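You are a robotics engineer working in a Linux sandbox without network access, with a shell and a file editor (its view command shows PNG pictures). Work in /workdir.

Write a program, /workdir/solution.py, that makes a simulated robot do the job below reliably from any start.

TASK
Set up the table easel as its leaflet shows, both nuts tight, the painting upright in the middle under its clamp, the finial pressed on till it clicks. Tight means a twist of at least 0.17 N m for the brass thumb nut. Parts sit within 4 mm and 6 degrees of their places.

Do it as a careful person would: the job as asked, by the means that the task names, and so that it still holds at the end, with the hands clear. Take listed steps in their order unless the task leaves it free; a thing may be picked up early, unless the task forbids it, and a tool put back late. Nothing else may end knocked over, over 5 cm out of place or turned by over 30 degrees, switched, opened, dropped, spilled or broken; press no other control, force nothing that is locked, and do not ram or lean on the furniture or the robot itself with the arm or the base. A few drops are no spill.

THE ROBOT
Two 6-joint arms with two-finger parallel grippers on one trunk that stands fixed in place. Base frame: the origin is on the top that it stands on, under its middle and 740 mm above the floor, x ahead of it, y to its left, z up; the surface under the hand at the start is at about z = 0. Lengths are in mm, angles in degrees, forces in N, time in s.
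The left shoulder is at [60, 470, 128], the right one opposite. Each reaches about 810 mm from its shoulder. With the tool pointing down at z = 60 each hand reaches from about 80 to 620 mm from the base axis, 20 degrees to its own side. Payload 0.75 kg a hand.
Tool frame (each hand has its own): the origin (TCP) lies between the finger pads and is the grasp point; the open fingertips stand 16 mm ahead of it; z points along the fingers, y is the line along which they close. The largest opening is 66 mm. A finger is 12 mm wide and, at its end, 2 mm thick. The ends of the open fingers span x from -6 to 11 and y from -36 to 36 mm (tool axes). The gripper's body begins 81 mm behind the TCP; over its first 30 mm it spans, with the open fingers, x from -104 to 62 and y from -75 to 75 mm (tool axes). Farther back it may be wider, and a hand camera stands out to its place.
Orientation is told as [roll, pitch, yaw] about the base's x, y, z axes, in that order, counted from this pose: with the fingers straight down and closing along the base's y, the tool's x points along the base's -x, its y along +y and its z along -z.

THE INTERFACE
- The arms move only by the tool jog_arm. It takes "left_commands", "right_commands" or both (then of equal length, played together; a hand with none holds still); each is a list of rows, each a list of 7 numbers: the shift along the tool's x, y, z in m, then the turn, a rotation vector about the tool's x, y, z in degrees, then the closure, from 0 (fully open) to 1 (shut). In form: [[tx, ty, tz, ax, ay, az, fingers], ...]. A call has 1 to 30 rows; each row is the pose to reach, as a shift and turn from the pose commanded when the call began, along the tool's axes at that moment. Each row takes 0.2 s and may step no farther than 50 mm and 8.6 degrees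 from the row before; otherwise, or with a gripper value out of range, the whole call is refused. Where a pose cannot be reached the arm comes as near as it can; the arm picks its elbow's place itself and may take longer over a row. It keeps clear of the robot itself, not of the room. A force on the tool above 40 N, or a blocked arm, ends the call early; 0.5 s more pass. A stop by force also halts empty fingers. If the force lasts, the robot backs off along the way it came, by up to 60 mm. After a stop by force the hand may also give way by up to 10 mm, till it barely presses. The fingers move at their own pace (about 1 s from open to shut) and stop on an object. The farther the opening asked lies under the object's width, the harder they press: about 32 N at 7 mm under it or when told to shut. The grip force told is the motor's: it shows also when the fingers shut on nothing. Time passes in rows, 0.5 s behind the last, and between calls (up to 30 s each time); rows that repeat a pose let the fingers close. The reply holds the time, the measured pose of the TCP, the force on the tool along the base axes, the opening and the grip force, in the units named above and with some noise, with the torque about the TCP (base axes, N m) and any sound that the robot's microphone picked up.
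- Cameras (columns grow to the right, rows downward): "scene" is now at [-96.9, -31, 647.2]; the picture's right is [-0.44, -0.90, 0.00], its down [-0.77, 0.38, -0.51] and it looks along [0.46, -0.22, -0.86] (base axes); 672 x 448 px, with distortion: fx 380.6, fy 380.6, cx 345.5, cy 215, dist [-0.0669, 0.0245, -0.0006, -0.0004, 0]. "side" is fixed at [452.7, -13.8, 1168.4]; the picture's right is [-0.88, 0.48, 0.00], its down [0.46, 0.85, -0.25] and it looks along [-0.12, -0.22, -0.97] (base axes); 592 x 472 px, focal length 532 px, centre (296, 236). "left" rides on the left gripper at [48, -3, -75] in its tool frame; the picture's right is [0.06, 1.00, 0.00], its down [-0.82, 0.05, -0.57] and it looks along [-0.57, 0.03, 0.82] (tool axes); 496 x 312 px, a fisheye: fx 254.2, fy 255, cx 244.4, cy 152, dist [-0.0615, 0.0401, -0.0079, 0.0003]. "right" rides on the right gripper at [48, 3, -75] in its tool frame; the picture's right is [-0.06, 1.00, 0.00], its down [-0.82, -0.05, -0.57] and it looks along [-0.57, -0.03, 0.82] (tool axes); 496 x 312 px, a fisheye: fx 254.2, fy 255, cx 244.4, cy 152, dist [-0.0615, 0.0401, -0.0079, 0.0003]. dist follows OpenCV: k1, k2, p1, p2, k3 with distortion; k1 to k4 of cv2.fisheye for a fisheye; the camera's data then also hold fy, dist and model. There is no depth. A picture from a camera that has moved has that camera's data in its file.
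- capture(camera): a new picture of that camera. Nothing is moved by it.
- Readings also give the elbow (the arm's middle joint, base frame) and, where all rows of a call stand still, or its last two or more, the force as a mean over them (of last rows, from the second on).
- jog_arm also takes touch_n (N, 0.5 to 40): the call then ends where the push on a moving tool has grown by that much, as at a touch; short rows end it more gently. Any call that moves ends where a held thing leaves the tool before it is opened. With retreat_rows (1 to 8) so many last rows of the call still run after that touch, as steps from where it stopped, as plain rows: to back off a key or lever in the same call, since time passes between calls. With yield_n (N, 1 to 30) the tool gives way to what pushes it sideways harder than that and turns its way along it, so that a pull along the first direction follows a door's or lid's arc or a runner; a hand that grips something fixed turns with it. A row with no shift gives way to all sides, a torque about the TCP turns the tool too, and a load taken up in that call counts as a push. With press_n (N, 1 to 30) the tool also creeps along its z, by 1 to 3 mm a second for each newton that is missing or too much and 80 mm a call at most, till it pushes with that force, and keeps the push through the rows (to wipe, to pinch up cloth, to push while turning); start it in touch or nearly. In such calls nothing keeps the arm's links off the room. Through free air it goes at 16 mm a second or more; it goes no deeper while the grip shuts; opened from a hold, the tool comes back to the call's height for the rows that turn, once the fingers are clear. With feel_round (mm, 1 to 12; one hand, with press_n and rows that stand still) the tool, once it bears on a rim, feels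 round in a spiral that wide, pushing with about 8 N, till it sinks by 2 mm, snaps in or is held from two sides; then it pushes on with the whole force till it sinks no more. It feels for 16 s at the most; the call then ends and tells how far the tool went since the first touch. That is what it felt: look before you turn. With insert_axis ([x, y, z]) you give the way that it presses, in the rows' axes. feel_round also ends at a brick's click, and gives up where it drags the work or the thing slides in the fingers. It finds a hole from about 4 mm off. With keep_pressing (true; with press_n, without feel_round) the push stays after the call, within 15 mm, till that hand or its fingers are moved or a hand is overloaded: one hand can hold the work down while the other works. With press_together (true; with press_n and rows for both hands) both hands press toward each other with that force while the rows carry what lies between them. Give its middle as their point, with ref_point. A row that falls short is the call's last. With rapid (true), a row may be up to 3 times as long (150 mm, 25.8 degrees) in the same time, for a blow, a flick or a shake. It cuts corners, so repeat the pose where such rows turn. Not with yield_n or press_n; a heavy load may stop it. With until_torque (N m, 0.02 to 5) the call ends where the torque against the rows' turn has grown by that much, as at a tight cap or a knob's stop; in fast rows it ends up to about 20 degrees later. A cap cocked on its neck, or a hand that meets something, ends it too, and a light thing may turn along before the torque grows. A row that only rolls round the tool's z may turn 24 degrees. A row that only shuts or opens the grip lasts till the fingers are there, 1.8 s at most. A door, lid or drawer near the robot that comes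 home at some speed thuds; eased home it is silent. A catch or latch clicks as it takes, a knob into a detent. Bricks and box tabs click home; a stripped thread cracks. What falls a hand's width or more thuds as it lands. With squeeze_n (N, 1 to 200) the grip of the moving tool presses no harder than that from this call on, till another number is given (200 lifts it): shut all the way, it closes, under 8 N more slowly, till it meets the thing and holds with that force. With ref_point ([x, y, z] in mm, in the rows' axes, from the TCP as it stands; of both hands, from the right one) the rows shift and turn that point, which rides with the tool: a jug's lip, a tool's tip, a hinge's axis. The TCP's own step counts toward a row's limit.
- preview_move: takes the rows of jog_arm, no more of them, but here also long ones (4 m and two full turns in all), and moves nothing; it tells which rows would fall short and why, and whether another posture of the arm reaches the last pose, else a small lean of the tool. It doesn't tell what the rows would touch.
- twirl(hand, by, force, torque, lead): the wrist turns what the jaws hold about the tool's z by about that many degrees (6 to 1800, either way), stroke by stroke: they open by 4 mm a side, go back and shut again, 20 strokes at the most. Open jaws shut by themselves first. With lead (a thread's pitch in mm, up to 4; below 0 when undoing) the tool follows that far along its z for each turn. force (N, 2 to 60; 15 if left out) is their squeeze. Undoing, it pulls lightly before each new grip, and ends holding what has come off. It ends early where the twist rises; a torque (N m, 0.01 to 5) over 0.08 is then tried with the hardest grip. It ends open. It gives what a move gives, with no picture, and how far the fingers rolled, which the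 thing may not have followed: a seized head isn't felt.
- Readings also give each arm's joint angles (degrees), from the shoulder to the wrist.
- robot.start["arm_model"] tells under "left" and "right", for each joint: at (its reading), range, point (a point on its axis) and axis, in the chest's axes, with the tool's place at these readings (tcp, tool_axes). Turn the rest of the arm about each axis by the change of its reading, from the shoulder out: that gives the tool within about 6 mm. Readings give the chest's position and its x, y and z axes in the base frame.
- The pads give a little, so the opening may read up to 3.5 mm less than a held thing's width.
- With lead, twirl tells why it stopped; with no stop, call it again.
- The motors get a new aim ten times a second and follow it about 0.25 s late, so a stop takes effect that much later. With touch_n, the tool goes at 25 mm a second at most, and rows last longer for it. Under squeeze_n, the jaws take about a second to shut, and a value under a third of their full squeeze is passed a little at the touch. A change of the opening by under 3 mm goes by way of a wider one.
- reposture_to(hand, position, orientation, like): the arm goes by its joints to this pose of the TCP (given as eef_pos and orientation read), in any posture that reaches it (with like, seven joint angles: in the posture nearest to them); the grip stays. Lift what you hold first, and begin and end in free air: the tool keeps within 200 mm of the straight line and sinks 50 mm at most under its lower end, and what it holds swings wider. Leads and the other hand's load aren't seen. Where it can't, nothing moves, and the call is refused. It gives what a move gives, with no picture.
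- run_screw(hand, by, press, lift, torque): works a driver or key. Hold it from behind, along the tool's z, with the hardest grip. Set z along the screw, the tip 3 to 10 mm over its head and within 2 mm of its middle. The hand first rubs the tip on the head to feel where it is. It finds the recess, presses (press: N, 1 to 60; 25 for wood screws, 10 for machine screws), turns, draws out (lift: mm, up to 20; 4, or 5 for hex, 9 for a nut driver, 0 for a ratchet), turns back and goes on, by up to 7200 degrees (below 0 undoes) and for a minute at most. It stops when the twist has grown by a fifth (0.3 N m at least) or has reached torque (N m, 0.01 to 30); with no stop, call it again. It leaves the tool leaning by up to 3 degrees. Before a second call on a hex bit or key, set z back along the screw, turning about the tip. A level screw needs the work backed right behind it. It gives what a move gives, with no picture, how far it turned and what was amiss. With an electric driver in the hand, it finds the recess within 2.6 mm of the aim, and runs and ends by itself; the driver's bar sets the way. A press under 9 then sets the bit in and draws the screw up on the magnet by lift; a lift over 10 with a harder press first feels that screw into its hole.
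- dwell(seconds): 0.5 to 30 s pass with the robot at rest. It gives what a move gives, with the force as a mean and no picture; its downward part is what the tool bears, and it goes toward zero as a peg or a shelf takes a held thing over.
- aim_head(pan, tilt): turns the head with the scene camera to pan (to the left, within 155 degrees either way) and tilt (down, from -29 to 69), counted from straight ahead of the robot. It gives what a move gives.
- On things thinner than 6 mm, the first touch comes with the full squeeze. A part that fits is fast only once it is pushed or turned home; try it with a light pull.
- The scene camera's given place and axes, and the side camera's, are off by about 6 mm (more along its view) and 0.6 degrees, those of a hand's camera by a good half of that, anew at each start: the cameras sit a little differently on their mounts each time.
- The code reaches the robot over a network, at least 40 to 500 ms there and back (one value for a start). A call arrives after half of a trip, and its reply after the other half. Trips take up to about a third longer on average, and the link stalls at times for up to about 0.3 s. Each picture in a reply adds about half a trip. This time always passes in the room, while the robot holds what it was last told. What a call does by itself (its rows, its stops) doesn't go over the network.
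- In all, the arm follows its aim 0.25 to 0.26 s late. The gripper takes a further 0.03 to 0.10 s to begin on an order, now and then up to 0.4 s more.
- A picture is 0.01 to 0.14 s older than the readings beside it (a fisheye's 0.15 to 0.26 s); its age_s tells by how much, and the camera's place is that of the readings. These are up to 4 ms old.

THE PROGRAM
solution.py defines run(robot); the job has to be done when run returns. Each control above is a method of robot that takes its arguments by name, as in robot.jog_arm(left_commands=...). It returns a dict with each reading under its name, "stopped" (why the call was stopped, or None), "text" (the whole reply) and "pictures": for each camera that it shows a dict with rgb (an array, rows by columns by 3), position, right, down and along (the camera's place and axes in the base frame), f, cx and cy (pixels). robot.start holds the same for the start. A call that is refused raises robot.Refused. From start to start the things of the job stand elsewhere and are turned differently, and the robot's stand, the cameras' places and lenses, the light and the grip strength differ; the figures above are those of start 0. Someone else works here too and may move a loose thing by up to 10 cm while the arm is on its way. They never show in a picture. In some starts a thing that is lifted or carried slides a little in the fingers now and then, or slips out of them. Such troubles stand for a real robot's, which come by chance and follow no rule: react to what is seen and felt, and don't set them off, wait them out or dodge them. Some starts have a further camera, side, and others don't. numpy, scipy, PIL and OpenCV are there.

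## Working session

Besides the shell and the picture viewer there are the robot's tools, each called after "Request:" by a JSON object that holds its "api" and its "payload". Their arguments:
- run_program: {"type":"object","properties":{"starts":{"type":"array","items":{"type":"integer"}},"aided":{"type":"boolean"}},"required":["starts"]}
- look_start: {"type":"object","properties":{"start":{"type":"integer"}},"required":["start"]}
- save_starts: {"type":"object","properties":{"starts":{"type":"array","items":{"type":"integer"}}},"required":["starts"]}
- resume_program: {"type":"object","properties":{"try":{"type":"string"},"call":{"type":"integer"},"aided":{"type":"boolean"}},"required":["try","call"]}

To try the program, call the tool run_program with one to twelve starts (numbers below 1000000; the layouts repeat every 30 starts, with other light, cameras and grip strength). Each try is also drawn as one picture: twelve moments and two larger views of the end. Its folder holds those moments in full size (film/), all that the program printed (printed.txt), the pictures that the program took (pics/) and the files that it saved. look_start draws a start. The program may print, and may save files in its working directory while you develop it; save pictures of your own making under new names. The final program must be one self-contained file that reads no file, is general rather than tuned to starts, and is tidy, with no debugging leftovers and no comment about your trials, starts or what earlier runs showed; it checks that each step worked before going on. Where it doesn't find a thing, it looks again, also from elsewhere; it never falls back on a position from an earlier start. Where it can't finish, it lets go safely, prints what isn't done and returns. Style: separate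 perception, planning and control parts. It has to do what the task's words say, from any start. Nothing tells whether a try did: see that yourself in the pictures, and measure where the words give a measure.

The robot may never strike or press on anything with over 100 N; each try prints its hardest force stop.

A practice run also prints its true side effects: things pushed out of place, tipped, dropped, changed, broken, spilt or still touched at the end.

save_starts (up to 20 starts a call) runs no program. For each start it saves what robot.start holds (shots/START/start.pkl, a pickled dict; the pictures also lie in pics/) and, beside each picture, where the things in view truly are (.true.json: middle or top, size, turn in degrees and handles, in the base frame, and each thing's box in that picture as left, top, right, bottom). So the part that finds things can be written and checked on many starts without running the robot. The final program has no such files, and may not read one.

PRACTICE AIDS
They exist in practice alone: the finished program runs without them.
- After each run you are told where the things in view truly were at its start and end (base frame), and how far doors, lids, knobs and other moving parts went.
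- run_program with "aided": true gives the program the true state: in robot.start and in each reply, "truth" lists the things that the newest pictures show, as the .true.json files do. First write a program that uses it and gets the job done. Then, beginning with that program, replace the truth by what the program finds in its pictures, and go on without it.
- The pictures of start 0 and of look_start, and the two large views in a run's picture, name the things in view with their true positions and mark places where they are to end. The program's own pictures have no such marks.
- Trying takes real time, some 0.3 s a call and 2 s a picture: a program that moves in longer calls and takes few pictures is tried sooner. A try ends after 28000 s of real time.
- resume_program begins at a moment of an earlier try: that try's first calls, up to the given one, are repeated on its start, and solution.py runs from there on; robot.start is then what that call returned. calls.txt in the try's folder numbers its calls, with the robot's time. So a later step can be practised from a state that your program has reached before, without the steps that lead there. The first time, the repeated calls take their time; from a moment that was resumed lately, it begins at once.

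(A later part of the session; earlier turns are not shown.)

```bash
cd /workdir && cat src/p40_plan.py src/p50_arm.py
```

```text
# ----------------------------------------------------------------------------
# Planning: grasps, seats, viewpoints and routes that the arm reaches and that touch nothing
# ----------------------------------------------------------------------------
FIXTURES = Bulk.joined([Bulk.of([(720, 900), (-900, 900), (0, 1200)], [(-50, 50), (-50, 50), (0, 35)],
                                [(-150, 26), (-40, 40), (0, 900)], [(-200, 20), (-130, 110), (560, 900)],
                                [(150, 700), (290, 700), (0, 85)]),
                        *(PEDESTAL_BULK.at(pose(shoulder)) for shoulder in SHOULDER.values())])
"""The back wall, the head with its pole and foot, the other kit's end of the table, and the arms' pedestals."""
PARKED = np.array([0.0, -12, 82, 0, 106, 0])
HOVER, LOOK_BACK, PICK_PLAY, RELEASE_PLAY, ROUTE_MARGIN = 25.0, 45.0, 18.0, 11.0, 18.0

Choice = collections.namedtuple("Choice", "cost label")
Plan = collections.namedtuple("Plan", "cost side grasp tool")
NO_CHOICE = Choice(np.inf, None)


def posture(side, tool):
    """The joint angles for a pose of the tool, if they lie within their ranges."""
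    joints = joints_for(side, tool)
    if joints is not None and np.all(joints > JOINT_RANGES[:, 0]) and np.all(joints < JOINT_RANGES[:, 1]):
        return joints
    return None


def strain(joints):
    """A cost that grows toward the ends of the joints' ranges."""
    spare = np.minimum(joints - JOINT_RANGES[:, 0], JOINT_RANGES[:, 1] - joints)
    return np.sum(3 * np.exp(-spare / (8, 6, 10, 15, 7, 15))) + abs(joints[3]) / 150 + abs(joints[5]) / 400


def room_round(side, joints, load, obstacles):
    """The least gap from the arm and its load (told in the tool's axes) to things, the table and the arm itself."""
    shoulder, upper, fore, hand = arm_bulks(side, joints, load)
    return min(Bulk.joined([upper, fore, hand]).gap(obstacles), hand.gap(Bulk.joined([shoulder, upper])), hand.lowest())


def crowding(side, joints, opening, obstacles):
    """A cost that grows as the arm and its fingers come near things, endless where they might touch."""
    arm_gap, fingers = room_round(side, joints, Bulk(), obstacles), fingers_bulk(opening).at(tool_at(side, joints))
    if arm_gap < 3 or fingers.lowest() < 0.5:
        return np.inf
    finger_gap = fingers.gap(obstacles)
    return np.inf if finger_gap < 0.5 else 4 * np.exp(-arm_gap / 10) + 2 * np.exp(-finger_gap / 4)


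def cheapest(side, ways, opening, obstacles):
    """The best of some ways, each given as a cost, the poses of the tool that it takes and a label."""
    reached = []
    for cost, tools, label in ways:
        postures = list(itertools.takewhile(lambda joints: joints is not None, (posture(side, tool) for tool in tools)))
        if len(postures) == len(tools):
            reached.append((cost + max(map(strain, postures)), postures, label))
    best = NO_CHOICE
    for cost, postures, label in sorted(reached, key=lambda way: way[0]):
        total = cost
        for joints in postures:
            if total < best.cost:
                total = max(total, cost + crowding(side, joints, opening, obstacles))
        if total < best.cost:
            best = Choice(total, label)
    return best


def opening_for(width, play):
    return min(width + play, FULL_OPENING)


def clear_height(kind, in_hand, up=Z):
    """How far the fingers have to rise to be clear of a part that they stood round; up is told in its axes."""
    level = pose(rotation=Rotation.align_vectors([Z], [up])[0].as_matrix())
    top = -kind.shape.bulk.at(POINTING_DOWN @ level).lowest()
    return top - fingers_bulk(0).at(level @ inverse(in_hand)).lowest() + 10


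def pick_poses(thing, tool):
    """The tool's poses for a pick: at the grasp, clear above it, and drawn back for a first look."""
    above = moved(tool, Z * clear_height(thing.kind, inverse(tool) @ thing.frame, thing.frame[2, :3]))
    return tool, above, above @ shift(z=-LOOK_BACK)


def choose_pick(side, thing, grasp, obstacles, near=None):
    """Which of the part's like turns to grasp it in; the label is the tool's pose."""
    ways = []
    for like in thing.kind.turns:
        tool = thing.frame @ like @ grasp.tool
        if tool[2, 2] < -0.2:
            swing = 0.0 if near is None else np.linalg.norm(difference(tool, near)[3:]) / 60
            ways.append((swing, pick_poses(thing, tool), tool))
    return cheapest(side, ways, opening_for(grasp.width, PICK_PLAY), obstacles)


def choose_seating(side, step, seat, in_hand, width, obstacles, near=None):
    """In which of its like turns to put the part on, and how high to let go; the label holds the two."""
    ways, hand = [], inverse(in_hand)
    clear = max(step.entry + HOVER, clear_height(step.kind, in_hand))
    for like, release in itertools.product(step.kind.turns, np.arange(0, step.slide + 1, 5)):
        tools = [seat @ shift(z=height) @ like @ hand for height in (release, (release + clear) / 2, clear)]
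        swing = 0.0 if near is None else np.linalg.norm(difference(tools[-1], near)[3:]) / 30
        ways.append((swing + release / 7, tools, (like, release)))
    return cheapest(side, ways, opening_for(width, RELEASE_PLAY), obstacles)


def plan_transfer(side, thing, step, seat, obstacles, near=None):
    """The best grasp that serves both to pick the part and to put it on its seat."""
    best = Plan(np.inf, side, None, None)
    for grasp in sorted(thing.kind.grasps, key=lambda grasp: grasp.cost):
        if grasp.cost >= best.cost or step.is_screwed and grasp.cost > 0:
            break
        pick = choose_pick(side, thing, grasp, obstacles, near)
        if grasp.cost + pick.cost < best.cost:
            seating = choose_seating(side, step, seat, inverse(grasp.tool), grasp.width, obstacles)
            if grasp.cost + pick.cost + seating.cost < best.cost:
                best = Plan(grasp.cost + pick.cost + seating.cost, side, grasp, pick.label)
    return best


def free_spots(kind, obstacles):
    """Frames for a part on the open table, the handiest for the right arm first."""
    spots = []
    for x, y in itertools.product(range(150, 421, 30), range(-510, 151, 30)):
        frame = lying(x, y, -90)
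        gap = kind.shape.bulk.at(frame).gap(obstacles)
        if gap > 35:
            spots.append((abs(np.hypot(*(frame[:2, 3] - SHOULDER["right"][:2])) - 400) / 4 - gap, frame))
    return [frame for _, frame in sorted(spots, key=lambda spot: spot[0])]


def plan_relay(side, thing, step, seat, obstacles, near=None):
    """A plan to set the part down where the right arm can get a grasp that suits its seat; with that spot."""
    picks = [(grasp, choose_pick(side, thing, grasp, obstacles, near)) for grasp in thing.kind.grasps]
    picks = sorted((pair for pair in picks if pair[1].label is not None), key=lambda pair: pair[0].cost + pair[1].cost)
    best = Plan(np.inf, side, None, None), None
    spots = free_spots(thing.kind, obstacles) if picks else []
    spots = [spot for spot in spots if np.linalg.norm(spot[:2, 3] - SHOULDER[side][:2]) < 640]
    for spot, yaw in itertools.product(spots[:30:3], (0, 30, -30) if thing.kind.symmetry > 90 else (0,)):
        frame = spot @ spin(Z, yaw)
        for grasp, pick in picks[:4]:
            cost = grasp.cost + pick.cost
            cost += choose_seating(side, on_table(thing.kind), frame, inverse(grasp.tool), grasp.width, obstacles).cost
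            if cost < best[0].cost - 0.5:
                cost += plan_transfer("right", Thing(thing.kind, frame), step, seat, obstacles).cost
                if cost < best[0].cost:
                    best = Plan(cost, side, grasp, pick.label), frame
                break
    return best


def seat_for(step, easel):
    """Where the part has to go, as the parts that guide it really stand."""
    corners = 10.0 * np.array(list(itertools.product((-1, 1), repeat=3)))
    meant = np.concatenate([point + corners for _, point in step.bearings])
    found = np.concatenate([apply(easel[name].frame @ inverse(easel[name].step.place), point + corners)
                            for name, point in step.bearings])
    rotation = Rotation.align_vectors(found - found.mean(axis=0), meant - meant.mean(axis=0))[0].as_matrix()
    return pose(found.mean(axis=0) - rotation @ meant.mean(axis=0), rotation) @ step.place


def choose_lookout(side, step, seat, in_hand, load, easel, lens, obstacles):
    """A pose near the one above the seat from which the guiding parts show best past the held one."""
    best = NO_CHOICE
    for x, y in ((0, 0), (0, -35), (0, 35), (-35, 0), (35, 0), (0, -60), (0, 60)):
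        tool = moved(seat, step_axes(step, easel) @ (x, y, step.entry + HOVER)) @ inverse(in_hand)
        joints = posture(side, tool)
        if joints is None or room_round(side, joints, load, obstacles) < 9:
            continue
        to_camera = inverse(tool @ NOMINAL_MOUNT[side])
        cost = np.hypot(x, y) / 500 + strain(joints) / 30
        for name, point in step.bearings:
            guide = easel[name]
            blockers = [(thing.kind.shape, to_camera @ thing.frame) for thing in easel.values() if thing is not guide]
            blockers += [(step.kind.shape, inverse(NOMINAL_MOUNT[side]) @ in_hand), *lens.blockers]
            cost += doubt_left(lens, guide.kind, to_camera @ guide.frame, PLAY, blockers, apply(inverse(guide.step.place), point))
        if cost < best.cost:
            best = Choice(cost, tool)
    return best


def step_axes(step, easel):
    """The easel's axes at a step's place."""
    return (easel["base"].frame @ step.place)[:3, :3]


def viewpoints(side, target, obstacles, distances=(270, 330)):
    """Postures from which the hand's camera sees a point from above, beyond the fingers."""
    sight = np.array([-np.sin(np.radians(18)), 0, np.cos(np.radians(18))])
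    result = []
    for yaw, roll, tilt in itertools.product(range(0, 360, 30), (-25, 0, 25), (-20, 0, 25, 50)):
        rotation = (spin(Z, yaw) @ spin(X, roll) @ POINTING_DOWN @ spin(Y, tilt))[:3, :3]
        for distance in distances:
            position = target - rotation @ (NOMINAL_MOUNT[side][:3, 3] + distance * sight)
            joints = posture(side, pose(position, rotation))
            if (rotation @ sight)[2] < -0.7 and joints is not None and strain(joints) < 2.2:
                if room_round(side, joints, fingers_bulk(FULL_OPENING), obstacles) > 35:
                    result.append(joints)
                    break
    return result


def sweep(side, start, end):
    """About how far (mm) the hand's outer parts go between two postures."""
    step = np.abs(joint_rates(side, (start + end) / 2) @ (end - start))
    return np.linalg.norm(step[:3]) + 2.6 * np.linalg.norm(step[3:])


def plan_route(side, start, goal, load, obstacles):
    """Postures from start to goal, to be joined in the joints; None if no way is found."""
    ends = [(joints, room_round(side, joints, load, obstacles)) for joints in (start, goal)]

    def is_free(joints):
        needed = min(ROUTE_MARGIN, *(gap - 1.5 + 0.12 * sweep(side, end, joints) for end, gap in ends))
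        return room_round(side, joints, load, obstacles) > needed

    def is_open(a, b):
        count = int(sweep(side, a, b) / 16) + 2
        shares = sorted(np.arange(1, count) / count, key=lambda share: (round(share * count) % 4, abs(share - 0.5)))
        return all(is_free(a + share * (b - a)) for share in shares)

    if is_open(start, goal):
        return [start, goal]
    routes = [[[start]], [[goal]]]
    for via in detours(side, start, goal):
        if is_free(via):
            joined = [next((route + [via] for route in half[:4] if is_open(route[-1], via)), None) for half in routes]
            if all(joined):
                return joined[0] + joined[1][-2::-1]
            for half, route in zip(routes, joined):
                if route:
                    half.insert(1, route)
    return None


def detours(side, start, goal):
    """Postures to go by: first those raised over the two ends and between them, then others at random."""
    for rise, share in itertools.product((50, 110, 180), (0.5, 0, 1)):
        joints = posture(side, moved(tool_at(side, start + share * (goal - start)), Z * rise))
        if joints is not None:
            yield joints
    chance = np.random.default_rng(0)
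    for count in range(250):
        joints = start + chance.uniform() * (goal - start) + (0, -8, -8, 0, 0, 0)
        joints = joints + chance.normal(size=6) * (12, 14, 14, 8, 16, 12) * (0.6 + count / 150)
        yield np.clip(joints, *JOINT_RANGES.T)
# ----------------------------------------------------------------------------
# Control: one arm, led in joint space against its sag and friction
# ----------------------------------------------------------------------------
class Setback(Exception):
    """Something didn't go as planned; the step may be tried anew."""


class Interrupted(Setback):
    """A move was ended by the robot itself: a force, a block, or a held thing that left the fingers."""


class Arm:
    """Joint angles and poses are the true ones here: the readings with the calibrated offsets added."""

    ROWS_PER_CALL = 30

    def __init__(self, robot, side):
        self.robot, self.side = robot, side
        self.offsets, self.mount, self.is_calibrated = np.zeros(6), NOMINAL_MOUNT[side], False
        self.trim = np.zeros((2, 6))
        self.closure, self.heard = 0.0, ""
        self.held = self.in_hand = None
        self.read(robot.start)
        self.lose_aim()

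    @property
    def joints(self):
        return self.reading + self.offsets

    @property
    def tool(self):
        return tool_at(self.side, self.joints)

    @property
    def load(self):
        """The bulk of the fingers and of what they hold, in the tool's axes."""
        held = [self.held.kind.shape.bulk.at(self.in_hand)] if self.held else []
        return Bulk.joined([fingers_bulk(self.opening), *held])

    @property
    def bulk(self):
        return Bulk.joined(arm_bulks(self.side, self.joints, self.load))

    def read(self, reply):
        """Takes up a reply; the joint angles are sharpened with the finer readings of the tool's pose."""
        self.reply = reply
        self.heard += reply["text"]
        angles = np.delete(reply[self.side + "_joint angles"], 2) * JOINT_SIGNS[self.side]
        rotation = Rotation.from_euler("xyz", reply[self.side + "_orientation"], degrees=True).as_matrix()
        told = pose(reply[self.side + "_eef_pos"], rotation @ POINTING_DOWN[:3, :3])
        rates = joint_rates(self.side, angles)
        miss = difference(told, tool_at(self.side, angles))
        self.reading = angles + np.linalg.solve(rates.T @ rates + 1.5 * np.eye(6), rates.T @ miss)
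        self.opening = float(reply[self.side + "_opening"])
        if self.held:
            self.held.frame = self.tool @ self.in_hand

    def lose_aim(self):
        """Notes that the pose which the robot counts as commanded is known only roughly."""
        self.aim, self.knows_aim = tool_at(self.side, self.reading), False

    def regain_aim(self):
        """In free air, tells the robot anew to stand where it stands."""
        if not self.knows_aim:
            aim = self.aim_for(self.joints, np.zeros(6))
            angles = Rotation.from_matrix(aim[:3, :3] @ POINTING_DOWN[:3, :3].T).as_euler("xyz", degrees=True)
            like = np.insert(self.reading * JOINT_SIGNS[self.side], 2, 0)
            self.read(self.robot.reposture_to(hand=self.side, position=aim[:3, 3].tolist(),
                                              orientation=angles.tolist(), like=like.tolist()))
            self.aim, self.knows_aim = aim, True

    def jog(self, aims, **options):
        """Plays poses as the robot reckons them."""
        for first in range(0, len(aims), self.ROWS_PER_CALL):
            part = aims[first:first + self.ROWS_PER_CALL]
            twists = [to_twist(inverse(self.aim) @ aim) for aim in part]
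            rows = [[*map(float, twist[:3] / 1000), *map(float, twist[3:]), self.closure] for twist in twists]
            self.read(self.robot.jog_arm(**{self.side + "_commands": rows}, **options))
            self.aim = part[-1]
            if self.reply["stopped"]:
                self.lose_aim()
                raise Interrupted(self.reply["stopped"])

    def aim_for(self, joints, heading):
        sag, friction = sag_and_friction(self.side, joints)
        trim = self.trim[0] * (1 - heading) / 2 + self.trim[1] * (1 + heading) / 2
        return tool_at(self.side, joints - self.offsets - sag + friction * heading + trim)

    def follow(self, path, is_free=True):
        """Leads the joints through the path, a row for each; in free air it learns from where they end."""
        heading, aims = np.zeros(6), []
        for before, joints in zip([self.joints, *path], path):
            heading = np.clip(heading + (joints - before) / 0.12, -1, 1)
            aims.append(self.aim_for(joints, heading))
        aims.append(self.aim_for(path[-1], 0.4 * heading))
        self.jog(within_row_limits(self.aim, aims))
        if is_free and self.knows_aim:
            miss = np.clip(path[-1] - self.joints, -0.5, 0.5)
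            self.trim += 0.5 * miss * np.array([np.maximum(-heading, 0.3), np.maximum(heading, 0.3)])

    def move(self, *tools, pace=12.0, is_free=True):
        """Goes through the poses on straight lines, by pace mm a row."""
        path = []
        for start, end in zip([self.tool, *tools], tools):
            step = difference(end, start)
            count = int(max(np.linalg.norm(step[:3]), 4 * np.linalg.norm(step[3:])) / pace) + 1
            path += [joints_for(self.side, blend(start, end, (i + 1) / count)) for i in range(count)]
        if any(joints is None for joints in path):
            raise Setback("a move leads out of reach")
        self.follow(path, is_free)

    def travel(self, route, pace=40.0):
        """Goes through postures, starting and ending gently."""
        marks = np.r_[0, np.cumsum([sweep(self.side, a, b) + 1e-3 for a, b in zip(route, route[1:])])]
        count = int(marks[-1] / pace) + 3
        speeds = np.minimum(np.minimum(np.arange(count), np.arange(count)[::-1]) + 1, 3)
        stations = np.union1d(marks[-1] * np.cumsum(speeds)[:-1] / speeds.sum(), marks[1:])
        self.follow(list(np.array([np.interp(stations, marks, joint) for joint in np.transpose(route)]).T))

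    def miss(self, frame, in_hand=np.eye(4)):
        """By how much something that rides in the hand is off a frame, along that frame's axes."""
        return to_twist(inverse(frame) @ self.tool @ in_hand)

    def settle(self, frame, in_hand=np.eye(4), tolerance=0.4, pace=12.0):
        """Brings something that rides in the hand to a frame, closely so across that frame's z."""
        for _ in range(6):
            self.move(frame @ inverse(in_hand), pace=pace)
            miss = self.miss(frame, in_hand)
            if np.hypot(*miss[:2]) < tolerance and abs(miss[2]) < 1 + tolerance:
                break

    def open_to(self, opening):
        self.closure = float(np.clip(1 - opening / FULL_OPENING, 0, 1))
        self.jog([self.aim] * 2)

    def look(self):
        view = View(self.robot.capture(camera=self.side)["pictures"][self.side], self.tool @ self.mount, POSE_NOISE * 2,
                    finger_blockers(self.mount, self.opening))
        self.last_view = view
        return view


def within_row_limits(start, aims):
    """The poses, with others put between where a step is more than a row may take."""
    result = []
    for before, aim in zip([start, *aims], aims):
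        step = difference(aim, before)
        count = int(max(np.linalg.norm(step[:3]) / 46, np.linalg.norm(step[3:]) / 8)) + 1
        result += [blend(before, aim, (i + 1) / count) for i in range(count)]
    return result
```

```bash
cd /workdir && cat src/p60_job.py dev/wrap.py solution.py dev/lib.py dev/cam.py dev/truth.py dev/surv.py dev/dm.py
```

```text
# ----------------------------------------------------------------------------
# Control: the job, step by step
# ----------------------------------------------------------------------------
SEARCH_RING = [(0, 0)] + [(radius * np.cos(angle), radius * np.sin(angle))
                          for radius, count in ((1.2, 4), (2.4, 8)) for angle in np.arange(count) * 2 * np.pi / count]


class Job:
    def __init__(self, robot):
        self.robot = robot
        self.arms = {side: Arm(robot, side) for side in SIDES}
        self.fixtures, self.things, self.easel = FIXTURES, [], {}

    def others(self, *but):
        return [thing for thing in self.things if thing not in but]

    def obstacles(self, arm, but=None):
        """What is in an arm's way; the other arm counts as parked."""
        other = next(side for side in SIDES if side != arm.side)
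        return Bulk.joined([self.fixtures, *arm_bulks(other, PARKED, fingers_bulk(FULL_OPENING)),
                            *(thing.bulk for thing in self.others(arm.held, but))])

    def go(self, arm, joints):
        if joints is None:
            raise Setback("a pose is out of reach")
        arm.regain_aim()
        route = plan_route(arm.side, arm.joints, joints, arm.load, self.obstacles(arm))
        if route is None:
            raise Setback("no free way was found")
        arm.travel(route)
        if np.abs(arm.joints - joints).max() > 2.5:
            arm.lose_aim()
            raise Setback("the arm fell short")

    def park(self, arm):
        if np.abs(arm.joints - PARKED).max() > 3:
            self.go(arm, PARKED)

    def use(self, side):
        """Makes an arm ready for work, with the other one out of its way."""
        arm = self.arms[side]
        self.park(next(other for other in self.arms.values() if other is not arm))
        if not arm.is_calibrated:
            self.calibrate(arm)
        return arm

    def prepare(self):
        for arm in self.arms.values():
            arm.regain_aim()
            arm.closure = 0.0
            raised = next(raised for raised in (arm.joints + (0, -shoulder, -elbow, 0, shoulder + elbow, 0)
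                                                for shoulder, elbow in np.linspace((0, 0), (30, 20), 16))
                          if tool_at(arm.side, raised)[2, 3] > 300)
            arm.travel([arm.joints, np.clip(raised, *JOINT_RANGES.T), PARKED])
        self.survey()
        self.easel["base"] = next(thing for thing in self.things if thing.kind is BASE)
        self.easel["base"].step = BASE_STEP

    def calibrate(self, arm):
        """Looks at the base from the postures in which the arm is least sure of its camera."""
        base, is_first = self.easel["base"], not any(other.is_calibrated for other in self.arms.values())
        calibration = Calibration(arm.side, base.frame, (9, 9, 2) if is_first else (0.7, 0.7, 0.15))
        postures = viewpoints(arm.side, apply(base.frame, 20 * Z), self.obstacles(arm))

        def worth(joints):
            doubt = np.linalg.slogdet(calibration.expected(joints - arm.offsets)[1])[1]
            return doubt - sweep(arm.side, arm.joints, joints) / 250 - strain(joints)

        arm.closure = 0.0
        for _ in range(min(12, len(postures))):
            self.go(arm, postures.pop(int(np.argmax([worth(joints) for joints in postures]))))
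            if calibration.add(arm.look(), arm.reading, self.others(base)):
                arm.offsets, arm.mount, frame = calibration.unpacked(calibration.state)
                if is_first:
                    base.frame = frame
            if len(calibration.sightings) == 6 and calibration.fingers:
                arm.is_calibrated = True
                return
        raise Setback("the base wasn't seen well enough to calibrate the %s arm" % arm.side)

    def choose_work(self, step):
        """The loose part that is easiest to bring to the step's seat, its plan, and a spot if it must be relayed."""
        seat, options = seat_for(step, self.easel), []
        loose = [thing for thing in self.things if thing.kind is step.kind and thing.step is None]
        for is_relay, side in ((False, "right"), (False, "left"), (True, "right"), (True, "left")):
            extra = 3.5 * is_relay + 1.5 * (side == "left")
            for thing in loose:
                if min((option[0] for option in options), default=np.inf) > extra + 2 + step.slide / 10:
                    plan, spot = self.plan(side, thing, step, seat, is_relay)
                    options.append((plan.cost + extra, thing, plan, spot))
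        cost, thing, plan, spot = min(options, key=lambda option: option[0], default=(np.inf, None, None, None))
        if cost == np.inf:
            raise Setback("no grasp was found" if loose else "the part wasn't found")
        return thing, plan, spot

    def plan(self, side, thing, step, seat, is_relay, near=None):
        obstacles = self.obstacles(self.arms[side], thing)
        if is_relay:
            return plan_relay(side, thing, step, seat, obstacles, near)
        return plan_transfer(side, thing, step, seat, obstacles, near), None

    def sight(self, arm, thing, doubt):
        fit = locate(arm.look(), thing.kind, thing.frame, doubt, self.others(thing), tries=6)
        if fit.share < 0.45:
            raise Setback("the part isn't where it was seen")
        thing.frame = fit.frame

    def fetch(self, step):
        """Gets a part for the step into a hand, by way of a spot on the table if need be; tells that arm."""
        for _ in range(3):
            thing, plan, spot = self.choose_work(step)
            arm = self.use(plan.side)
            arm.closure = 1 - opening_for(plan.grasp.width, PICK_PLAY) / FULL_OPENING
            self.go(arm, posture(arm.side, pick_poses(thing, plan.tool)[2]))
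            self.sight(arm, thing, ROUGH)
            plan, spot = self.plan(arm.side, thing, step, seat_for(step, self.easel), spot is not None, arm.tool)
            if plan.grasp is None:
                continue
            self.pick(arm, thing, plan)
            if spot is None:
                return arm
            self.set_down(arm, spot)
        raise Setback("no grasp was found")

    def pick(self, arm, thing, plan):
        in_part = inverse(thing.frame) @ plan.tool
        arm.closure = 1 - opening_for(plan.grasp.width, PICK_PLAY) / FULL_OPENING
        self.go(arm, posture(arm.side, pick_poses(thing, plan.tool)[1]))
        self.sight(arm, thing, FINE)
        tool, above, _ = pick_poses(thing, thing.frame @ in_part)
        arm.move(above, moved(tool, 5 * Z), pace=9)
        if np.linalg.norm(arm.miss(tool)[:3]) > 10:
            arm.move(above, is_free=False)
            raise Setback("the fingers met something on their way down")
        arm.settle(tool, tolerance=0.9, pace=4)
        in_hand = inverse(arm.tool) @ thing.frame
        arm.open_to(0)
        if not -4.5 < arm.opening - plan.grasp.width < 2:
            arm.open_to(opening_for(plan.grasp.width, PICK_PLAY))
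            arm.move(above)
            raise Setback("the fingers didn't close on the part")
        off_centre = apply(in_hand @ in_part, PINCH)[1]
        arm.held, arm.in_hand, arm.width = thing, shift(y=-off_centre) @ in_hand, plan.grasp.width
        arm.move(moved(tool, 8 * Z), pace=4, is_free=False)
        arm.move(moved(tool, (45 + thing.frame[2, 3]) * Z), pace=8)

    def measure_held(self, arm, view):
        """Finds how the part really sits in the fingers."""
        to_camera = inverse(arm.mount)
        doubt = carried(SLIP, pose(-PINCH) @ arm.in_hand)
        fit = search_shape(view, arm.held.kind.shape, to_camera @ arm.in_hand, doubt, view.blockers, tries=5)
        if fit.share < 0.45:
            raise Setback("the part wasn't seen in the fingers")
        arm.in_hand = arm.mount @ fit.frame
        arm.held.frame = arm.tool @ arm.in_hand

    def measure_easel(self, view, names):
        """Finds the base anew in a picture, and then the named parts on it."""
        base = self.easel["base"]
        level = lying(*base.frame[:2, 3], yaw_of(base.frame))
        fit = locate(view, BASE, level, spreads(1, 1, 0.1, 0.05, 0.05, 0.4), self.others(base))
        if fit.share > 0.55 and fit.count > 60:
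            change = fit.frame @ inverse(base.frame)
            for thing in self.easel.values():
                thing.frame = change @ thing.frame
        for thing in (self.easel[name] for name in names if name != "base"):
            fit = locate(view, thing.kind, seat_for(thing.step, self.easel), PLAY, self.others(thing))
            if fit.share > 0.45:
                thing.frame = fit.frame

    def seating(self, arm, step, seat):
        choice = choose_seating(arm.side, step, seat, arm.in_hand, arm.width, self.obstacles(arm), arm.tool)
        if choice.label is None:
            raise Setback("the part can't be seated as it is held")
        return choice.label

    def bring(self, arm, step):
        """Takes the held part to just above where it goes on; tells its seat and the height to let go at."""
        seat = seat_for(step, self.easel)
        like, release = choose_seating(arm.side, step, seat, arm.in_hand, arm.width, self.obstacles(arm)).label
        lookout = choose_lookout(arm.side, step, seat @ like, arm.in_hand, arm.load, self.easel, arm.last_view, self.obstacles(arm))
        self.go(arm, posture(arm.side, seat @ shift(z=step.entry + HOVER) @ like @ inverse(arm.in_hand) if lookout.label is None else lookout.label))
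        view = arm.look()
        self.measure_held(arm, view)
        self.measure_easel(view, [name for name, _ in step.bearings])
        seat = seat_for(step, self.easel)
        like, release = self.seating(arm, step, seat)
        arm.move(*(seat @ shift(z=height) @ like @ inverse(arm.in_hand) for height in (step.entry + HOVER, step.entry + 6)), pace=10)
        return seat, like, release

    def lower(self, arm, seat, top, bottom):
        """Slides the held part down its seat's z; where it lands on a rim, it is lifted and tried a little aside."""
        hand, ring = inverse(arm.in_hand), iter(SEARCH_RING)
        aside = next(ring)
        arm.settle(seat @ shift(z=top + 3), arm.in_hand, pace=7)
        height = top + 3
        while True:
            aim = max(height - 11, bottom - 3)
            arm.move(seat @ shift(*aside, aim) @ hand, pace=3.5, is_free=False)
            height = arm.miss(seat, arm.in_hand)[2]
            if aim == bottom - 3 and height < bottom + 2.5:
                return
            if height > aim + 5:
                aside = next(ring, None)
                if aside is None:
                    raise Setback("the part doesn't go on")
                height += 3
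                arm.settle(seat @ shift(*aside, height), arm.in_hand, tolerance=0.5)

    def let_go(self, arm, seat, clear):
        """Opens the fingers and draws them off along the seat's z, till they are so high above it."""
        thing, hand = arm.held, inverse(arm.in_hand)
        clear = max(clear, clear_height(thing.kind, arm.in_hand))
        arm.closure = 1 - opening_for(arm.width, RELEASE_PLAY) / FULL_OPENING
        arm.held = None
        arm.follow([arm.joints] * 3, is_free=False)
        thing.frame = seat
        arm.move(seat @ shift(z=clear) @ hand, pace=9)

    def set_down(self, arm, spot):
        step = on_table(arm.held.kind)
        like, _ = self.seating(arm, step, spot)
        self.go(arm, posture(arm.side, spot @ shift(z=HOVER) @ like @ inverse(arm.in_hand)))
        self.measure_held(arm, arm.look())
        self.lower(arm, spot @ like, 3, 0)
        self.let_go(arm, spot @ like, HOVER)

    def check_seated(self, arm, thing):
        view = arm.look()
        seat = seat_for(thing.step, self.easel)
        fit = locate(view, thing.kind, seat, STUCK, self.others(thing), tries=6)
        return fit, to_twist(inverse(seat) @ fit.frame)

    def mount(self, step):
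        arm = self.fetch(step)
        thing = arm.held
        seat, like, release = self.bring(arm, step)
        self.lower(arm, seat @ like, step.gate, release)
        self.let_go(arm, seat @ like, step.entry + HOVER)
        thing.step = step._replace(place=step.place @ like)
        self.easel[step.name] = thing
        self.check_seated(arm, thing)
"""Development harness: logging, overlays, checkpoints."""
import lib as L, pickle, time, os, traceback, numpy as np, cv2
from lib import *
class Proxy:
    def __init__(s,robot,n=0): s.r,s.n,s.start,s.t,s.truth=robot,n,robot.start,robot.start.get('t',0),robot.start.get('truth')
    def __getattr__(s,name):
        f=getattr(s.r,name)
        if name=='Refused': return f
        def call(**k):
            s.n+=1; r=f(**k); s.t=r.get('t',s.t); s.last=r
            if r.get('pictures'): s.pic=list(r['pictures'].values())[0]
            if r.get('truth') and r.get('pictures'): s.truth=r['truth']
            extra=[l for l in r['text'].split('\n') if l.strip() and not any(l.startswith(w) for w in ('t:','left_','right_','chest','head pan')) and 'joints allow' not in l]
            if extra and name not in('capture','aim_head'): log('   reply',name,' / '.join(extra)[:400])
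            return r
        return call
MISS=True; P=None; FILE=None
def log(*a):
    global FILE
    if FILE is None: FILE=open('log.txt','w')
    print('[%d %.0fs]'%(P.n,P.t),*[np.round(x,1) if isinstance(x,np.ndarray) else round(float(x),2) if isinstance(x,(float,np.floating)) else x for x in a],file=FILE,flush=True)
def kindof(shape): return next((k.name for k in vars(L).values() if isinstance(k,Kind) and k.shape is shape),'fingers')
VIEWS=[]; FITS=[]; JOGS=[]
def flush():
    while VIEWS:
        n,v,items=VIEWS.pop(0)
        im=cv2.resize((255*(v.rgb[:,:,::-1]/255)**.8).astype(np.uint8),None,fx=2,fy=2,interpolation=cv2.INTER_CUBIC)
        for i,(sh,fr,bl) in enumerate(items):
            Q,_=visible_edges(v,sh,fr,bl)
            if len(Q):
                for u in (v.project(apply(fr,Q))+.5)*2-.5: cv2.circle(im,(int(u[0]*16),int(u[1]*16)),13,[(255,0,0),(0,0,255),(0,200,0),(255,0,255),(255,255,0)][i%5],-1,cv2.LINE_AA,4)
        cv2.imwrite('dbg_%03d.jpg'%n,im[::-1,::-1] if v.fisheye else im,[cv2.IMWRITE_JPEG_QUALITY,92])
def install():
    s0=L.search_shape
    def search(view,shape,guess,cov,blockers=(),tries=3,**k):
        f=s0(view,shape,guess,cov,blockers,tries,**k)
        if getattr(L,'QUIET',False): return f
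        if not VIEWS or VIEWS[-1][1] is not view: flush(); VIEWS.append((P.n,view,[]))
        FITS.append(dict(n=P.n,pic=P.pic,pose=view.pose,kind=kindof(shape),guess=guess,cov=cov,fit=tuple(f),blockers=[(kindof(a) if a not in FINGERS else FINGERS.index(a),b) for a,b in blockers]))
        VIEWS[-1][2].append((shape,f.frame,blockers))
        if shape is not OPEN_FINGERS: log('   fit',kindof(shape),'%.2f/%d'%(f.share,f.count),to_twist(inverse(guess)@f.frame))
        return f
    L.search_shape=search
    def traced(cls,name,show):
        f=getattr(cls,name)
        def g(self,*a,**k):
            r=f(self,*a,**k); show(self,r,*a,**k); return r
        setattr(cls,name,g)
    traced(Job,'choose_work',lambda j,r,st:log(' work',r[0].frame[:3,3],r[1].side,'cost',r[1].cost,'tilt',np.degrees(np.arctan2(r[1].grasp.tool[2,0],-r[1].grasp.tool[2,2])),'w',r[1].grasp.width,'relay' if r[2] is not None else ''))
    traced(Job,'calibrate',lambda j,r,arm:log(' calibrated',arm.offsets,to_twist(inverse(NOMINAL_MOUNT[arm.side])@arm.mount),j.easel['base'].frame[:3,3],yaw_of(j.easel['base'].frame)))
    traced(Job,'pick',lambda j,r,arm,th,plan:log(' picked',arm.opening,'q',arm.joints.round()))
    traced(Job,'bring',lambda j,r,arm,st:log(' brought; release',r[2],'q',arm.joints.round()))
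    traced(Arm,'jog',lambda a,r,*x,**k:JOGS.append(dict(n=P.n,t=P.t,side=a.side,aim=a.aim,reading=a.reading,offsets=a.offsets,F=np.r_[a.reply[a.side+'_force'],a.reply[a.side+'_wrist_torque']],trim=a.trim.copy())))
    m0=Arm.miss
    def miss(self,frame,in_hand=np.eye(4)):
        r=m0(self,frame,in_hand)
        if self.held and MISS: log('     miss',r,'F',np.array(self.reply[self.side+'_force']).round(),self.opening)
        return r
    Arm.miss=miss
def save(job,i):
    KINDS={id(k):n for n,k in vars(L).items() if isinstance(k,Kind)}
    class Pk(pickle.Pickler):
        def persistent_id(s,o):
            if o is P: return 'robot'
            if isinstance(o,Kind): return KINDS[id(o)]
    for a in job.arms.values(): a.heard=''
    with open('ck_%s.pkl'%i,'wb') as f: Pk(f).dump((P.n,job))
    log('== checkpoint',i)
def load(robot,path):
    global P
    P=Proxy(robot)
    class Up(pickle.Unpickler):
        def persistent_load(s,n): return P if n=='robot' else getattr(L,n)
    P.n,job=Up(open(path,'rb')).load(); return job
def begin(robot):
    global P
    P=Proxy(robot); return Job(P)
def aided_survey(job):
    from truth import things_from_truth
    P.aim_head(pan=-28,tilt=58); P.capture(camera='scene'); T=list(P.truth)+list(P.start['truth']); rng=np.random.default_rng(0)
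    job.things=things_from_truth(T)
    for t in job.things: t.frame=t.frame@lying(*rng.normal(size=3)*(4,4,2))
    y=-592 if max(t.frame[1,3] for t in job.things if t.kind is BASE)>-190 else -640
    job.fixtures=Bulk.joined([FIXTURES,Bulk.of([(-600,900),(-900,y),(0,1200)])])
def steps(job,a,b):
    try:
        for i in range(a,b):
            log('STEP',i,STEPS[i].name); job.mount(STEPS[i]); save(job,i+1)
    except Exception: log(traceback.format_exc()[-900:])
    finish()
def finish():
    pickle.dump(FITS,open('fits.pkl','wb')); pickle.dump(JOGS,open('jogs.pkl','wb')); flush(); print('cpu %.0f'%time.process_time())
import sys; sys.path.insert(0,'/workdir/dev')
import wrap as W
from lib import *
def run(robot):
    W.install(); W.MISS=False
    job=W.load(robot,'/workdir/runs/013_start2/ck_0.pkl'); st=STEPS[0]
    try:
        POST.grasps=[g for g in grasps((0,0,112),16,[0],[15])]
        arm=job.fetch(st); seat,like,rel=job.bring(arm,st); seat=seat@like@shift(z=22); ax=like[:3,:3]; rng=np.random.default_rng(1); rec=[]
        for i in range(44):
            off=rng.uniform(-1.3,1.3,2)*(i>3)
            arm.settle(seat@shift(*off,2.5),arm.in_hand,tolerance=.6,pace=5); m0=arm.miss(seat,arm.in_hand)
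            arm.move(seat@shift(*off,-4)@inverse(arm.in_hand),pace=1.7,is_free=False); m1=arm.miss(seat,arm.in_hand); F=np.array(arm.reply['right_force'])
            arm.move(seat@shift(*off,3)@inverse(arm.in_hand),pace=4,is_free=False)
            W.log('peck',ax[:2,:2]@off,'|',ax@m0[:3],'|',ax@m1[:3],'F',F.round())
            if i%4==3: job.measure_held(arm,arm.look())
    except Exception: W.log(W.traceback.format_exc()[-700:])
    W.finish()
import glob as _g, sys, os, pickle, json
sys.path.insert(0,'/workdir/dev')
for _f in sorted(_g.glob('/workdir/src/p*.py')): exec(compile(open(_f).read(),_f,'exec'))
import cam as C
from plot import plot, grid
np.set_printoptions(suppress=True,linewidth=200,precision=3)
def edge_rates(v,fr,P,nm): return np.einsum('ni,nij->nj',nm,pixel_rates(v,fr,P))
def V(run,n,side='right'):
    d=_g.glob(f'/workdir/runs/{run}*')[0]
    return View(C.loadpic(f'{d}/pics/{n:03d}_{side}.png'))
def overlay(view,items,k=2,box=None,blockers=(),flip=False,gamma=1.0,label=None):
    im=cv2.resize((255*(view.rgb[:,:,::-1]/255)**gamma).astype(np.uint8),None,fx=k,fy=k,interpolation=cv2.INTER_CUBIC)
    cols=[(255,0,0),(0,0,255),(0,160,0),(255,0,255),(0,255,255),(255,255,0)]
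    for i,(sh,fr) in enumerate(items):
        P,T=visible_edges(view,sh,fr,list(blockers)+[it for j,it in enumerate(items) if j!=i])
        if len(P)==0: continue
        for u in (view.project(apply(fr,P))+0.5)*k-0.5: cv2.circle(im,(int(u[0]*16),int(u[1]*16)),14,cols[i%6],-1,cv2.LINE_AA,4)
    if box is not None:
        x,y,w,h=[int(v) for v in box]; x=int(np.clip(x,0,view.size[0]-w)); y=int(np.clip(y,0,view.size[1]-h)); im=im[y*k:(y+h)*k,x*k:(x+w)*k]
    im=np.ascontiguousarray(im[::-1,::-1] if flip else im)
    if label: cv2.putText(im,label,(4,16),0,0.55,(0,0,255),2)
    return im
def around(view,fr,p,w,h):
    u=view.project(apply(fr,p)); return (u[0]-w/2,u[1]-h/2,w,h)
def refine(make,par,obs,iters=4,reach=2.0,fixed=(),psig=3.0,verbose=True):
    """Joint fit of shape parameters and per-picture poses. obs: list of dict(view,frame,blockers,guess,cov)."""
    names=[k for k in par if k not in fixed]; par=dict(par); p0=dict(par)
    for it in range(iters):
        sh=make(**par); alts=[make(**dict(par,**{k:par[k]+0.02})) for k in names]
        n=len(names); H=np.eye(n)/psig**2; g=np.array([p0[k]-par[k] for k in names])/psig**2
        for o in obs:
            f=fit_shape(o['view'],sh,o['guess'],o['cov'],o.get('blockers',()),o['frame'],reaches=(reach,reach,1.5)); o['frame']=fr=f.frame; o['fit']=f; v=o['view']
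            P,T=visible_edges(v,sh,fr,o.get('blockers',()))
            if len(P)<8: continue
            px,nm=edge_pixels(v,fr,P,T); off,cl=find_edges(v,px,nm,reach); J=edge_rates(v,fr,P,nm)
            from scipy.spatial import cKDTree
            eye=inverse(fr)[:3,3]; K=[]
            for a in alts:
                Q,TQ,_=a.edges(eye); d,i=cKDTree(np.c_[Q,2*abs(TQ)]).query(np.c_[P,2*abs(T)]); D=Q[i]-P; D-=T*(D*T).sum(1)[:,None]; D[np.linalg.norm(D,axis=1)>0.15]=0
                K.append(((v.project(apply(fr,P+D))-px)*nm).sum(1)/0.02)
            K=np.array(K).T; w=cl/(1+(off/(0.4*reach))**2)**2
            A=J.T@(J*w[:,None])+np.linalg.inv(o['cov']); B=K.T@(J*w[:,None])
            H+=K.T@(K*w[:,None])-B@np.linalg.solve(A,B.T); g+=K.T@(w*off)-B@np.linalg.solve(A,J.T@(w*off)-np.linalg.solve(o['cov'],to_twist(inverse(o['guess'])@fr)))
        d=np.linalg.solve(H,g)
        for k,x in zip(names,d): par[k]+=x
    sd=np.sqrt(np.diag(np.linalg.inv(H)))
    if verbose: print('  '.join('%s=%.2f(%.2f)'%(k,par[k],s) for k,s in zip(names,sd)))
    return par
import numpy as np, cv2, json, pickle
def camR(p):
    R=np.array([p['right'],p['down'],p['along']],float).T
    u,_,vt=np.linalg.svd(R); return u@vt
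def project(p,P,R=None,pos=None):
    R=camR(p) if R is None else R; pos=np.array(p['position']) if pos is None else pos
    q=(np.atleast_2d(P)-pos)@R
    fy=p.get('fy',p['f']); d=p.get('dist')
    if p.get('model')=='fisheye':
        r=np.hypot(q[:,0],q[:,1]); th=np.arctan2(r,q[:,2])
        td=th*(1+d[0]*th**2+d[1]*th**4+d[2]*th**6+d[3]*th**8)
        s=td/np.maximum(r,1e-9); x,y=q[:,0]*s,q[:,1]*s
    else:
        x,y=q[:,0]/q[:,2],q[:,1]/q[:,2]
        if d is not None:
            r2=x*x+y*y; k=1+d[0]*r2+d[1]*r2**2+d[4]*r2**3
            x,y=x*k+2*d[2]*x*y+d[3]*(r2+2*x*x), y*k+d[2]*(r2+2*y*y)+2*d[3]*x*y
    return np.c_[p['f']*x+p['cx'],fy*y+p['cy']]
def rays(p,uv,R=None):
    R=camR(p) if R is None else R
    uv=np.atleast_2d(uv).astype(float); fy=p.get('fy',p['f']); d=p.get('dist')
    x=(uv[:,0]-p['cx'])/p['f']; y=(uv[:,1]-p['cy'])/fy
    if p.get('model')=='fisheye':
        td=np.hypot(x,y); th=td.copy()
        for _ in range(20): th=td/(1+d[0]*th**2+d[1]*th**4+d[2]*th**6+d[3]*th**8)
        s=np.sin(th)/np.maximum(td,1e-9); q=np.c_[x*s,y*s,np.cos(th)]
    else:
        if d is not None:
            x0,y0=x.copy(),y.copy()
            for _ in range(20):
                r2=x*x+y*y; k=1+d[0]*r2+d[1]*r2**2+d[4]*r2**3
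                x,y=(x0-2*d[2]*x*y-d[3]*(r2+2*x*x))/k,(y0-d[2]*(r2+2*y*y)-2*d[3]*x*y)/k
        q=np.c_[x,y,np.ones_like(x)]; q/=np.linalg.norm(q,axis=1)[:,None]
    return q@R.T
def onplane(p,uv,z=0):
    r=rays(p,uv); o=np.array(p['position']); return o+r*((z-o[2])/r[:,2])[:,None]
def tri(ps,uvs):
    A=np.zeros((3,3));b=np.zeros(3)
    for p,uv in zip(ps,uvs):
        r=rays(p,uv)[0]; M=np.eye(3)-np.outer(r,r); A+=M; b+=M@np.array(p['position'])
    return np.linalg.solve(A,b)
def start(s): return pickle.load(open(f'/workdir/shots/{s}/start.pkl','rb'))
def truth(s):
    import glob
    T={}
    for f in sorted(glob.glob(f'/workdir/shots/{s}/pics/*.true.json')):
        for t in json.load(open(f))['things']: T[(t['name'],tuple(t['centre']))]=t
    return list(T.values())
def loadpic(path):
    p=json.load(open(path[:-4]+'.json')); p['rgb']=cv2.imread(path)[:,:,::-1].copy(); return p
from lib import *
NAMES={'easel base':BASE,'easel post':POST,'square collar':COLLAR,'canvas ledge':LEDGE,'head rail':RAIL,'easel mast':MAST,'tulip painting':PAINTING,'canvas clamp':CLAMP,'water dipper':DIPPER,'short round brush':RED_BRUSH,'brass thumb nut':NUT,'wooden finial':FINIAL}
def things_from_truth(T):
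    out=[]
    for t in T:
        if t['name'] not in NAMES: continue
        k=NAMES[t['name']]; fr=lying(t['centre'][0],t['centre'][1],t['yaw'],t['foot_top_z'][0])
        if not any(o.kind is k and np.linalg.norm(o.frame[:3,3]-fr[:3,3])<5 for o in out): out.append(Thing(k,fr))
    m=[t for t in out if t.kind is MAST]
    if m:
        rack=m[0].frame@shift(0,-99.3,-6); out.append(Thing(RACK,rack))
        for t in out:
            if t.kind is RED_BRUSH and apply(inverse(rack),t.frame[:3,3])[1]>-83: t.kind=BLUE_BRUSH
    for t in [t for t in out if t.kind is PAINTING]: out.append(Thing(STAND,t.frame@shift(z=-8)))
    return out
import sys; sys.path.insert(0,'/workdir/dev')
from lib import *
_D=pickle.load(open('/workdir/dev/errdata.pkl','rb')); _O=pickle.load(open('/workdir/dev/fing.pkl','rb'))
def shots(s):
    log=pickle.load(open(f'/workdir/runs/008_start{s}/log.pkl','rb'))['log']; out=[]
    for e,r in zip(log,_D[s]):
        if r['share']<0.7: continue
        out.append(dict(pic=e['pic'],cam=r['W']@inverse(r['frame']),side=e['side'],bl=finger_blockers(_O[s,e['side']]['mount'],66),s=s))
    return out
_v0=View(shots(10)[0]['pic'])
def best(S,W,pts,n):
    c=[]
    for o in S:
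        fr=inverse(o['cam'])@W; P=apply(fr,pts); px=_v0.project(P)
        if not _v0.shows(px,8).all(): continue
        if any(f.hides(apply(inverse(g),P),inverse(g)[:3,3]).any() for f,g in o['bl']): continue
        c.append((np.linalg.norm(P.mean(0)),o))
    c.sort(key=lambda x:x[0]); return [o for d,o in c[:n]]
def T(s,name): return [t for t in C.truth(s) if name in t['name']]
def Wof(t): return lying(t['centre'][0],t['centre'][1],t['yaw'],t['foot_top_z'][0])
if __name__=='__main__':
    ims=[]
    for s in (13,17,23,5):
        S=shots(s); W=Wof(sorted(T(s,'post'),key=lambda t:t['centre'][0])[0])
        for o in best(S,W,[[0,-110,0],[0,130,0],[0,0,150]],1): ims.append(overlay(View(o['pic']),[],k=2,flip=True,box=around(_v0,inverse(o['cam'])@W,[0,0,50],340,240)))
    grid(ims,2)
import cv2,sys,glob,numpy as np
# dm.py RUN cols scale n1[:x,y,w,h] n2 ...
run=glob.glob(f'/workdir/runs/{sys.argv[1]}*')[0]; cols=int(sys.argv[2]); k=float(sys.argv[3]); ims=[]
for a in sys.argv[4:]:
    n,*c=a.split(':'); f=glob.glob(f'{run}/dbg_{int(n):03d}.jpg') if n[0]!='p' else glob.glob(f'{run}/pics/{int(n[1:]):03d}_*.png')
    im=cv2.imread(f[0])
    if n[0]=='p': im=cv2.resize(im[::-1,::-1] if 'scene' not in f[0] else im,None,fx=2,fy=2,interpolation=cv2.INTER_CUBIC)
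    if c: x,y,w,h=map(int,c[0].split(',')); im=im[y:y+h,x:x+w]
    im=cv2.resize(im,None,fx=k,fy=k,interpolation=cv2.INTER_CUBIC if k>1 else cv2.INTER_AREA) if not ims else cv2.resize(im,ims[0].shape[1::-1],interpolation=cv2.INTER_CUBIC if k>1 else cv2.INTER_AREA)
    cv2.putText(im,n,(5,18),0,0.6,(0,0,255),2); ims.append(im)
ims+=[ims[0]*0]*(-len(ims)%cols)
cv2.imwrite('/workdir/v/a.png',np.vstack([np.hstack(ims[i:i+cols]) for i in range(0,len(ims),cols)]))
```

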